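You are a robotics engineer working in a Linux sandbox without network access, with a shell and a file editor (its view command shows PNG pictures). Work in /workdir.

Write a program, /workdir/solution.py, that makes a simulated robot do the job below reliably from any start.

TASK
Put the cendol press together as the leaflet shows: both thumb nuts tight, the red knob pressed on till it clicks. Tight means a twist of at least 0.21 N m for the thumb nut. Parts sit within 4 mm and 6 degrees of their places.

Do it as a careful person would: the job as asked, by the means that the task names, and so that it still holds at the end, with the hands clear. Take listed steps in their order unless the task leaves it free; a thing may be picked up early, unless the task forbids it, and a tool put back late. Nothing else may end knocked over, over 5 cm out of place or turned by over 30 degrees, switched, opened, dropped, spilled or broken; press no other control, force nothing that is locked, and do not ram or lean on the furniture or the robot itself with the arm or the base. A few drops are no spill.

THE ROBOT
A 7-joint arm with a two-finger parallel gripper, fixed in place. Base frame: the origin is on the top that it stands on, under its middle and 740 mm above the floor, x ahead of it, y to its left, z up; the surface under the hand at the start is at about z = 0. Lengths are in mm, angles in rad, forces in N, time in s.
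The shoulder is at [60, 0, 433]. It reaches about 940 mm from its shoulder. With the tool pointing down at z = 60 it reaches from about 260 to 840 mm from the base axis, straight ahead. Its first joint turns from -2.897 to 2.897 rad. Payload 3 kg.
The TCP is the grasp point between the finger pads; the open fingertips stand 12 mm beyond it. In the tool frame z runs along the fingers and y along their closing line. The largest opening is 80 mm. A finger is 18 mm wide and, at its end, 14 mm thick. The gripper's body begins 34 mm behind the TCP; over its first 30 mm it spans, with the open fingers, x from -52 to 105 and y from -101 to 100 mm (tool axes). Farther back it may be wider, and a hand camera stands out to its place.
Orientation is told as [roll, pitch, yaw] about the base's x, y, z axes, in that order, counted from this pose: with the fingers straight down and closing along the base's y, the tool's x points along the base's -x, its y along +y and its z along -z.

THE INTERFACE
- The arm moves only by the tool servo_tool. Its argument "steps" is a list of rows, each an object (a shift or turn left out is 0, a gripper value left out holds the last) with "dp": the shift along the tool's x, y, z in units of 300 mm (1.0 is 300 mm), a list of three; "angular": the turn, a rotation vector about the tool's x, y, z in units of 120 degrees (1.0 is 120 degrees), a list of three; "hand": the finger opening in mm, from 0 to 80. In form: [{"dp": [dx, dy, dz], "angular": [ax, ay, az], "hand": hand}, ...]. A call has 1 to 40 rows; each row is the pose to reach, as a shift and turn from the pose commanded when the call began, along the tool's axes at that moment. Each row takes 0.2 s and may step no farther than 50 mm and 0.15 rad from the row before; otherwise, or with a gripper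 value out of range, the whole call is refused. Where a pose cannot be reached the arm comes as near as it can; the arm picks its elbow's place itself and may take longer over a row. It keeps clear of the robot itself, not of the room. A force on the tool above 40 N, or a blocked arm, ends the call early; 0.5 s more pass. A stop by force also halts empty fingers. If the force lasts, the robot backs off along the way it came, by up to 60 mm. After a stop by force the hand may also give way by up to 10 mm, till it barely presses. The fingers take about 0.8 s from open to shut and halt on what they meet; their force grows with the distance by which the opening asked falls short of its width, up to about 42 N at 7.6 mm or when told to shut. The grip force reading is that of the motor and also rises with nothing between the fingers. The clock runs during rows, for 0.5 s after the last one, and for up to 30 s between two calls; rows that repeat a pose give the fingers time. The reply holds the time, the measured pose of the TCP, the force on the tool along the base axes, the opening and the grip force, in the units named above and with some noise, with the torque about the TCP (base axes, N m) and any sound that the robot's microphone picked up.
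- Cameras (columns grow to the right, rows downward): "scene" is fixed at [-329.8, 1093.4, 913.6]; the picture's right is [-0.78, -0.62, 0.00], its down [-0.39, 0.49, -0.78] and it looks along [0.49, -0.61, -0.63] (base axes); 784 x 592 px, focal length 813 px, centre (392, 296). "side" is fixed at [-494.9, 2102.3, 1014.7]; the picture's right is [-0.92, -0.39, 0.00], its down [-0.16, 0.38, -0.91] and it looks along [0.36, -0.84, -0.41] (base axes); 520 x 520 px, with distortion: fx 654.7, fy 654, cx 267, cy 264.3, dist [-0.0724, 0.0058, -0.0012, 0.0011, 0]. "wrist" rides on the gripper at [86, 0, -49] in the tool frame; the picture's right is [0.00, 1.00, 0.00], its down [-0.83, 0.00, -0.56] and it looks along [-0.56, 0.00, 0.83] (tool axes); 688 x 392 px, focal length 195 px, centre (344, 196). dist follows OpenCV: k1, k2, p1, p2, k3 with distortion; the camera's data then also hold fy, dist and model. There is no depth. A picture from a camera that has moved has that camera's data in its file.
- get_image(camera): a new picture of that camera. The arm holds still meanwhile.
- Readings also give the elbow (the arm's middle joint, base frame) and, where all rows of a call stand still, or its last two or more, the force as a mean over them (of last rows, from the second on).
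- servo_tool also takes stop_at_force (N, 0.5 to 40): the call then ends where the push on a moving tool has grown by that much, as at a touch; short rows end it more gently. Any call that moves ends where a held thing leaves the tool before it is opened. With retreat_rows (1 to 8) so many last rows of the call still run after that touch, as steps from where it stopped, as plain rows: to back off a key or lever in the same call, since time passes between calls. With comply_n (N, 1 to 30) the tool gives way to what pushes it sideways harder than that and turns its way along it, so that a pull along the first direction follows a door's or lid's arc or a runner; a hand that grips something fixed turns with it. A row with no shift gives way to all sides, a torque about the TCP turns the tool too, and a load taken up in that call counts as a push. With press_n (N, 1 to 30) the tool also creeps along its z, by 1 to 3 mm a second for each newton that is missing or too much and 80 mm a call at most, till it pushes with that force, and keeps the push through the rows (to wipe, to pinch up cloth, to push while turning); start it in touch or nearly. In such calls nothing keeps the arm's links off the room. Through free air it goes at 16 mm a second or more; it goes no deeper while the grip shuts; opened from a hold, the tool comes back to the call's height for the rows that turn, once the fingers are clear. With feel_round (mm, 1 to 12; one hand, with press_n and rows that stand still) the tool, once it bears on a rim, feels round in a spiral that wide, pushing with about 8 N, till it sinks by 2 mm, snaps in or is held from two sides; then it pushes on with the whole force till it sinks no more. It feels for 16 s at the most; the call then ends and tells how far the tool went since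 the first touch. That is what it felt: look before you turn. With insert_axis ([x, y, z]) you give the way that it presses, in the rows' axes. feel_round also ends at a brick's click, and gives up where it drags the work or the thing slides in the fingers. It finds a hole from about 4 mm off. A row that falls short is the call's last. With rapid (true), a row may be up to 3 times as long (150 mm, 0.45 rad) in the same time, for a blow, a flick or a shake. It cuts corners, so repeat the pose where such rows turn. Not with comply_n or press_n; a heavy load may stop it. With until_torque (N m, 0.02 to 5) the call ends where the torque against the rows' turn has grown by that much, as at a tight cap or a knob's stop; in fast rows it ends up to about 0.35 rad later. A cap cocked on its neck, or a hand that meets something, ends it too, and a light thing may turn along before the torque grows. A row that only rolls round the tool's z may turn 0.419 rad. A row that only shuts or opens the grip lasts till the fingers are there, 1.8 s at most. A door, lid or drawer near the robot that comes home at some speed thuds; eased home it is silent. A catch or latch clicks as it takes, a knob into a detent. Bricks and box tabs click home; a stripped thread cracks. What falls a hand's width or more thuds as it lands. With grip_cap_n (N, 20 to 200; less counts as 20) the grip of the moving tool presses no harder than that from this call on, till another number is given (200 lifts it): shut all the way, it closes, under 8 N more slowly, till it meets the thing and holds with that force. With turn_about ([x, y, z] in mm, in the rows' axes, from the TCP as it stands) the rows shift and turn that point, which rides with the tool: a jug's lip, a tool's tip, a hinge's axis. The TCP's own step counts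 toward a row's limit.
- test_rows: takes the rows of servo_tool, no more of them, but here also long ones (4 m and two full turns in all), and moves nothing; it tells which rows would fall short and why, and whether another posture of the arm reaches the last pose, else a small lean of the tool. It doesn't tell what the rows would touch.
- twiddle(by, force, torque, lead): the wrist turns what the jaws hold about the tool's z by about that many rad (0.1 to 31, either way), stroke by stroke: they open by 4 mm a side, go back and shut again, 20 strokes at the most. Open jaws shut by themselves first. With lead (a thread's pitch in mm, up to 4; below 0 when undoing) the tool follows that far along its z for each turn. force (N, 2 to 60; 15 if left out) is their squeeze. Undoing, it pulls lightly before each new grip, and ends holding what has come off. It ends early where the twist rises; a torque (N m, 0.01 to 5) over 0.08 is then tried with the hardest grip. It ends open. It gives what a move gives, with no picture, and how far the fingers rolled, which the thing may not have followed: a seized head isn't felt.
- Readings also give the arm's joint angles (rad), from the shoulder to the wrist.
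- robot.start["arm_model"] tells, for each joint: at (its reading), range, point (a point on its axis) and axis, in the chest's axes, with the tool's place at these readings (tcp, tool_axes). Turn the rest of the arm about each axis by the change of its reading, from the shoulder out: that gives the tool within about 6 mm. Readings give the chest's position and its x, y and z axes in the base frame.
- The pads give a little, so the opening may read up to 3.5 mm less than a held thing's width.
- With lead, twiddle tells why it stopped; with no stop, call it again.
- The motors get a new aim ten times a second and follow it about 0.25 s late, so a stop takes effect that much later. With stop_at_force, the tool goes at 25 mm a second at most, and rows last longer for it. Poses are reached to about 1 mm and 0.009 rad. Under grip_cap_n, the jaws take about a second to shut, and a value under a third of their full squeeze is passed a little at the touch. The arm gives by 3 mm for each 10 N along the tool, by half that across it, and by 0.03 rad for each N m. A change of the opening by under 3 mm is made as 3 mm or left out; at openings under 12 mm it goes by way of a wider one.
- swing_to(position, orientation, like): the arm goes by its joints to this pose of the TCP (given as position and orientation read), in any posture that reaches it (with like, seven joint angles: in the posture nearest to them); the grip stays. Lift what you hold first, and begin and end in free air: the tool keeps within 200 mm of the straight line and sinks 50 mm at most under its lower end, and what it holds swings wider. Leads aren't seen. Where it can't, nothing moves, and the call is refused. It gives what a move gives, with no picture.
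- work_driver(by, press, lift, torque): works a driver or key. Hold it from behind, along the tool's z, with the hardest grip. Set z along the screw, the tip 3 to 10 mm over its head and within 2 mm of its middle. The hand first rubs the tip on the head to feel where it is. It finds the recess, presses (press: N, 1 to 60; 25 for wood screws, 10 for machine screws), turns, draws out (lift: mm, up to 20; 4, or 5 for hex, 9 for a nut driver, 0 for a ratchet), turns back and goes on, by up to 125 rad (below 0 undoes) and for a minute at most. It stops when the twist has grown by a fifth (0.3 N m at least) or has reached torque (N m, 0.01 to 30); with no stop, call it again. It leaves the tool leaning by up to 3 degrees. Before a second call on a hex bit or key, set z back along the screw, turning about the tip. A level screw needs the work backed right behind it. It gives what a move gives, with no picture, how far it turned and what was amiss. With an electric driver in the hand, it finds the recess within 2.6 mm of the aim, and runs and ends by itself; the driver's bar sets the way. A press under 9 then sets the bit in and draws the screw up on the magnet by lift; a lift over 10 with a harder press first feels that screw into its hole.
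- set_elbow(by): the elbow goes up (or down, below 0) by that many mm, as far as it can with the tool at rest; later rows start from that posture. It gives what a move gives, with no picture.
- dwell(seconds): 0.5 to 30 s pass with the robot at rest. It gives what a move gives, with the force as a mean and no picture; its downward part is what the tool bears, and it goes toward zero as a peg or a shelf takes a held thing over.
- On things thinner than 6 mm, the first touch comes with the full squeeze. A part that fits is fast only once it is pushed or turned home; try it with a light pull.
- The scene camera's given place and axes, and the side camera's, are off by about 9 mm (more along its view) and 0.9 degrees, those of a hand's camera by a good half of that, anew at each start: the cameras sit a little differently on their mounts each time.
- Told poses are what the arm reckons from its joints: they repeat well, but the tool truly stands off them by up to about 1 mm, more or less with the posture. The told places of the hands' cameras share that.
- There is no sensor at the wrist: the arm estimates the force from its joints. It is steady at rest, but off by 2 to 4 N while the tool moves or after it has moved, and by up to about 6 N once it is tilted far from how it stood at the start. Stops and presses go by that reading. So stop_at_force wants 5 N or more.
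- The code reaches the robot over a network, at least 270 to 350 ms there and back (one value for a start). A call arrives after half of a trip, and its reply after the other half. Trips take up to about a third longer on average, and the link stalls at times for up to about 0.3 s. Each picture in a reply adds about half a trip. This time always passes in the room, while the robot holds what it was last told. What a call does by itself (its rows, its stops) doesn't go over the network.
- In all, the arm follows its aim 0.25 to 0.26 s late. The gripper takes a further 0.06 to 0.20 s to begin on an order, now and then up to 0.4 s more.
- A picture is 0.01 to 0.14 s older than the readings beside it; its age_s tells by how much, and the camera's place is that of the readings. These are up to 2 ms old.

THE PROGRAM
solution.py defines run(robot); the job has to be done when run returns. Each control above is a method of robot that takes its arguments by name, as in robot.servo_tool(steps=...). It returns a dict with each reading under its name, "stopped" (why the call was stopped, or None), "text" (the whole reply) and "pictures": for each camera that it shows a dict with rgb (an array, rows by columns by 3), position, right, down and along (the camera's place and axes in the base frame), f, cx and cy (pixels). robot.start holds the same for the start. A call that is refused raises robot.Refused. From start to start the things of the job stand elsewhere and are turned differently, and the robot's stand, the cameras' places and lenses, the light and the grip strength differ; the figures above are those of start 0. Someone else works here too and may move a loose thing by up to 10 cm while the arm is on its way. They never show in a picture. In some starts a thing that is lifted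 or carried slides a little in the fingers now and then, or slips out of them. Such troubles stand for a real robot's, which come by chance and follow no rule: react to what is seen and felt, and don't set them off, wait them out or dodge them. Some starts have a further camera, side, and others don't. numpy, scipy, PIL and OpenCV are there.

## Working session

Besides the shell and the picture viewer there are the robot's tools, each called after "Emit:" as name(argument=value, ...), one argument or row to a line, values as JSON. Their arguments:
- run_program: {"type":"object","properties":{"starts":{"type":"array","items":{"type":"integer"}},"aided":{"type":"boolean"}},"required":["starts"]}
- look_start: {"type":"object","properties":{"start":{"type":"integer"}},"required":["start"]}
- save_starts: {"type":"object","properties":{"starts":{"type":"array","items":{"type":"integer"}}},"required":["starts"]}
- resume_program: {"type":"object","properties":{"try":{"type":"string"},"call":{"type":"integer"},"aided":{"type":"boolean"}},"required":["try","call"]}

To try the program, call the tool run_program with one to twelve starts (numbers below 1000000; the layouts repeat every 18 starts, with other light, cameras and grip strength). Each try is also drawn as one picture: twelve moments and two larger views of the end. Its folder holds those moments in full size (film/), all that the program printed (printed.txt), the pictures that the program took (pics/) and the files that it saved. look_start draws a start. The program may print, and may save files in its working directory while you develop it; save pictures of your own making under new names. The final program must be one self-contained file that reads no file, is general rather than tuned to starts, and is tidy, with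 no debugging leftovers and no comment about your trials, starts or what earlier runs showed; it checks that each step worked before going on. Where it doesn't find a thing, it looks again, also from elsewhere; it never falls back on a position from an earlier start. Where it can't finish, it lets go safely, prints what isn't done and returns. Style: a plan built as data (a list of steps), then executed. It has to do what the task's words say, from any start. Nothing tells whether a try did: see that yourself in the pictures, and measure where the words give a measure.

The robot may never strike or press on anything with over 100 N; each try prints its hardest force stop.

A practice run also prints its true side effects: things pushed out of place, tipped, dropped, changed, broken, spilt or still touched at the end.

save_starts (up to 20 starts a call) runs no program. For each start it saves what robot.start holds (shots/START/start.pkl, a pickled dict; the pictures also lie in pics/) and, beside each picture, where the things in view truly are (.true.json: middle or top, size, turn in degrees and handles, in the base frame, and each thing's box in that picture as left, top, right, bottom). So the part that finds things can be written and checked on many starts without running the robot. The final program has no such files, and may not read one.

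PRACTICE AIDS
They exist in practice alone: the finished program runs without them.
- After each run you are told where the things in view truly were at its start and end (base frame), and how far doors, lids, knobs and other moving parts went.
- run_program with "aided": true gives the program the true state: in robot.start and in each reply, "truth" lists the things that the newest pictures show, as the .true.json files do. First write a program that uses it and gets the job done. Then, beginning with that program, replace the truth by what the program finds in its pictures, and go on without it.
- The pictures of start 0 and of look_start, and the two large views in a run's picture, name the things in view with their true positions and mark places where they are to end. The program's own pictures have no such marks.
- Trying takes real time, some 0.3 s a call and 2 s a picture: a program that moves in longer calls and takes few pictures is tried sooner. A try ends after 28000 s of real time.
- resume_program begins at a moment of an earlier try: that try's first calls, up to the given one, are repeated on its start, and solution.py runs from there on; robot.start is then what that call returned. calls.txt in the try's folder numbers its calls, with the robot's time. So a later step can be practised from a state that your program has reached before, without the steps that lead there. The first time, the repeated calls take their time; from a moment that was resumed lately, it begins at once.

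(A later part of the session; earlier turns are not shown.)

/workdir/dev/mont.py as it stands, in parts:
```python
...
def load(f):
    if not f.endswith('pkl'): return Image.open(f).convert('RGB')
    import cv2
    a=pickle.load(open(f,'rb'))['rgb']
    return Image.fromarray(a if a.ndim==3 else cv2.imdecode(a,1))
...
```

View /workdir/runs/072_start111/film.png

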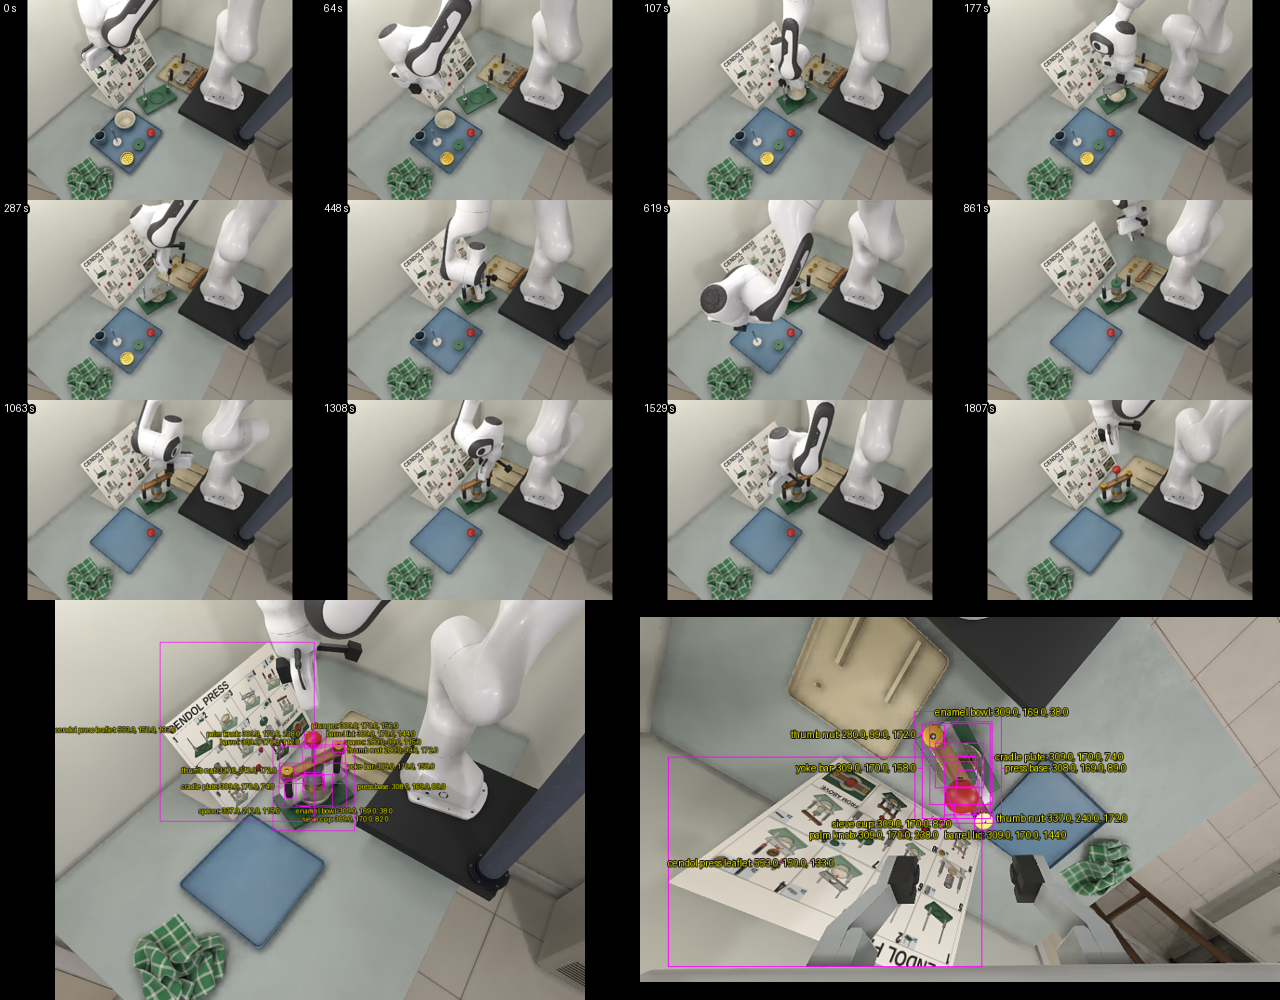

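```bash
cd /workdir && python3 - <<'EOF'
import glob,json,numpy as np
from PIL import Image,ImageDraw
B={109:(319,336),110:(329,-115),111:(308,169),112:(263,277),113:(260,256),114:(337,-97),115:(437,-8),116:(289,264),117:(317,180),118:(278,385)}
W=Image.new('RGB',(5*300,2*420))
for i,(s,b) in enumerate(B.items()):
    d=f'runs/072_start{s}'; c=json.load(open(d+'/pics/000_scene.json')); im=Image.open(sorted(glob.glob(d+'/film/*.png'))[-1])
    p=np.r_[b,190]-c['position']; z=p@c['along']; k=400/592
    u=320+k*c['f']*(p@c['right'])/z; v=200+k*c['f']*(p@c['down'])/z
    t=im.crop((int(u-60),int(v-84),int(u+60),int(v+84))).resize((300,420),Image.LANCZOS); ImageDraw.Draw(t).text((4,4),str(s),fill='red'); W.paste(t,(i%5*300,i//5*420))
W.save('v/ends.png')
EOF
```

```text
(no output)
```

View /workdir/v/ends.png

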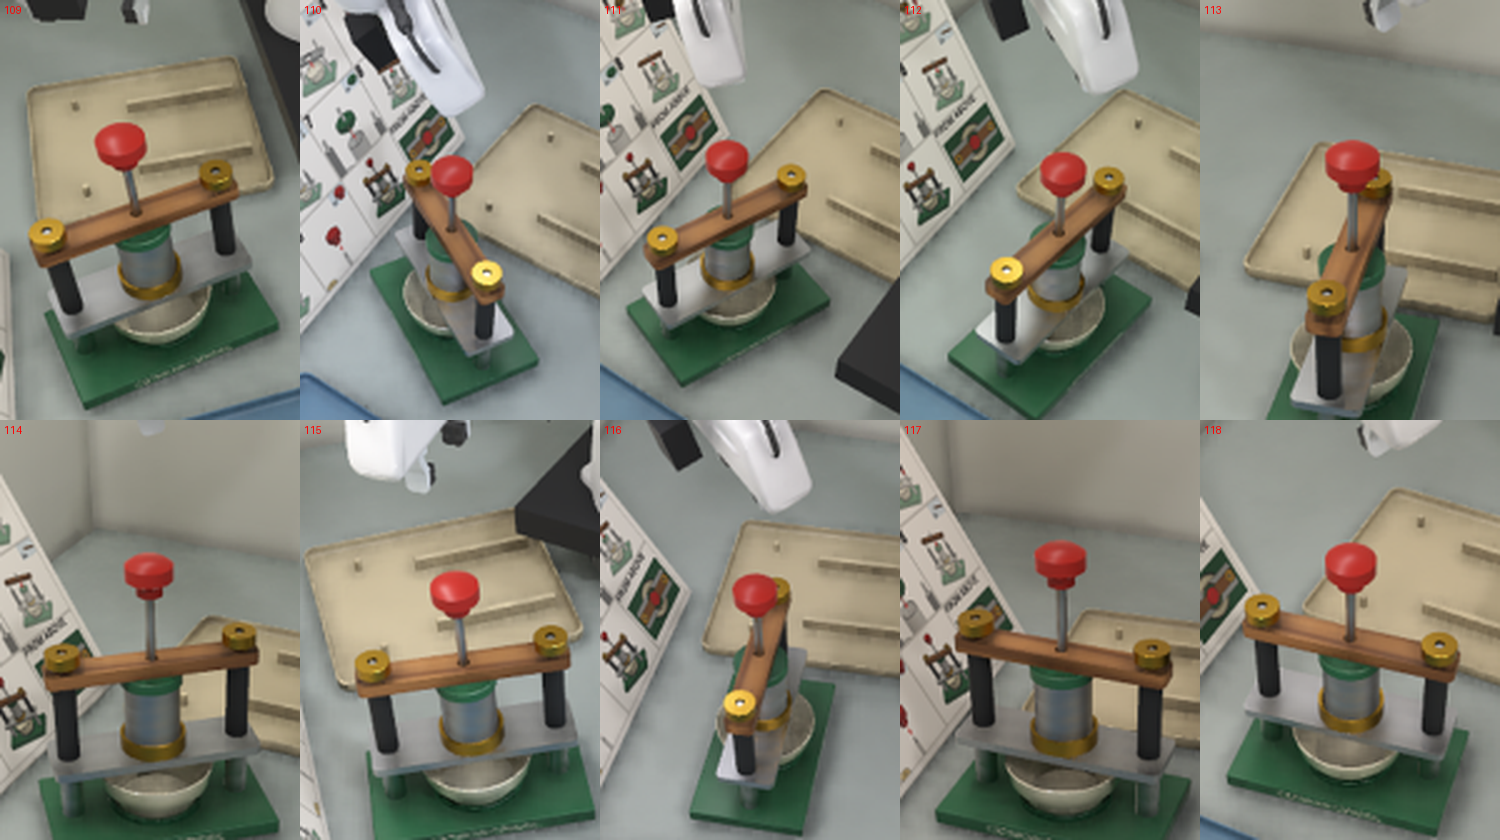

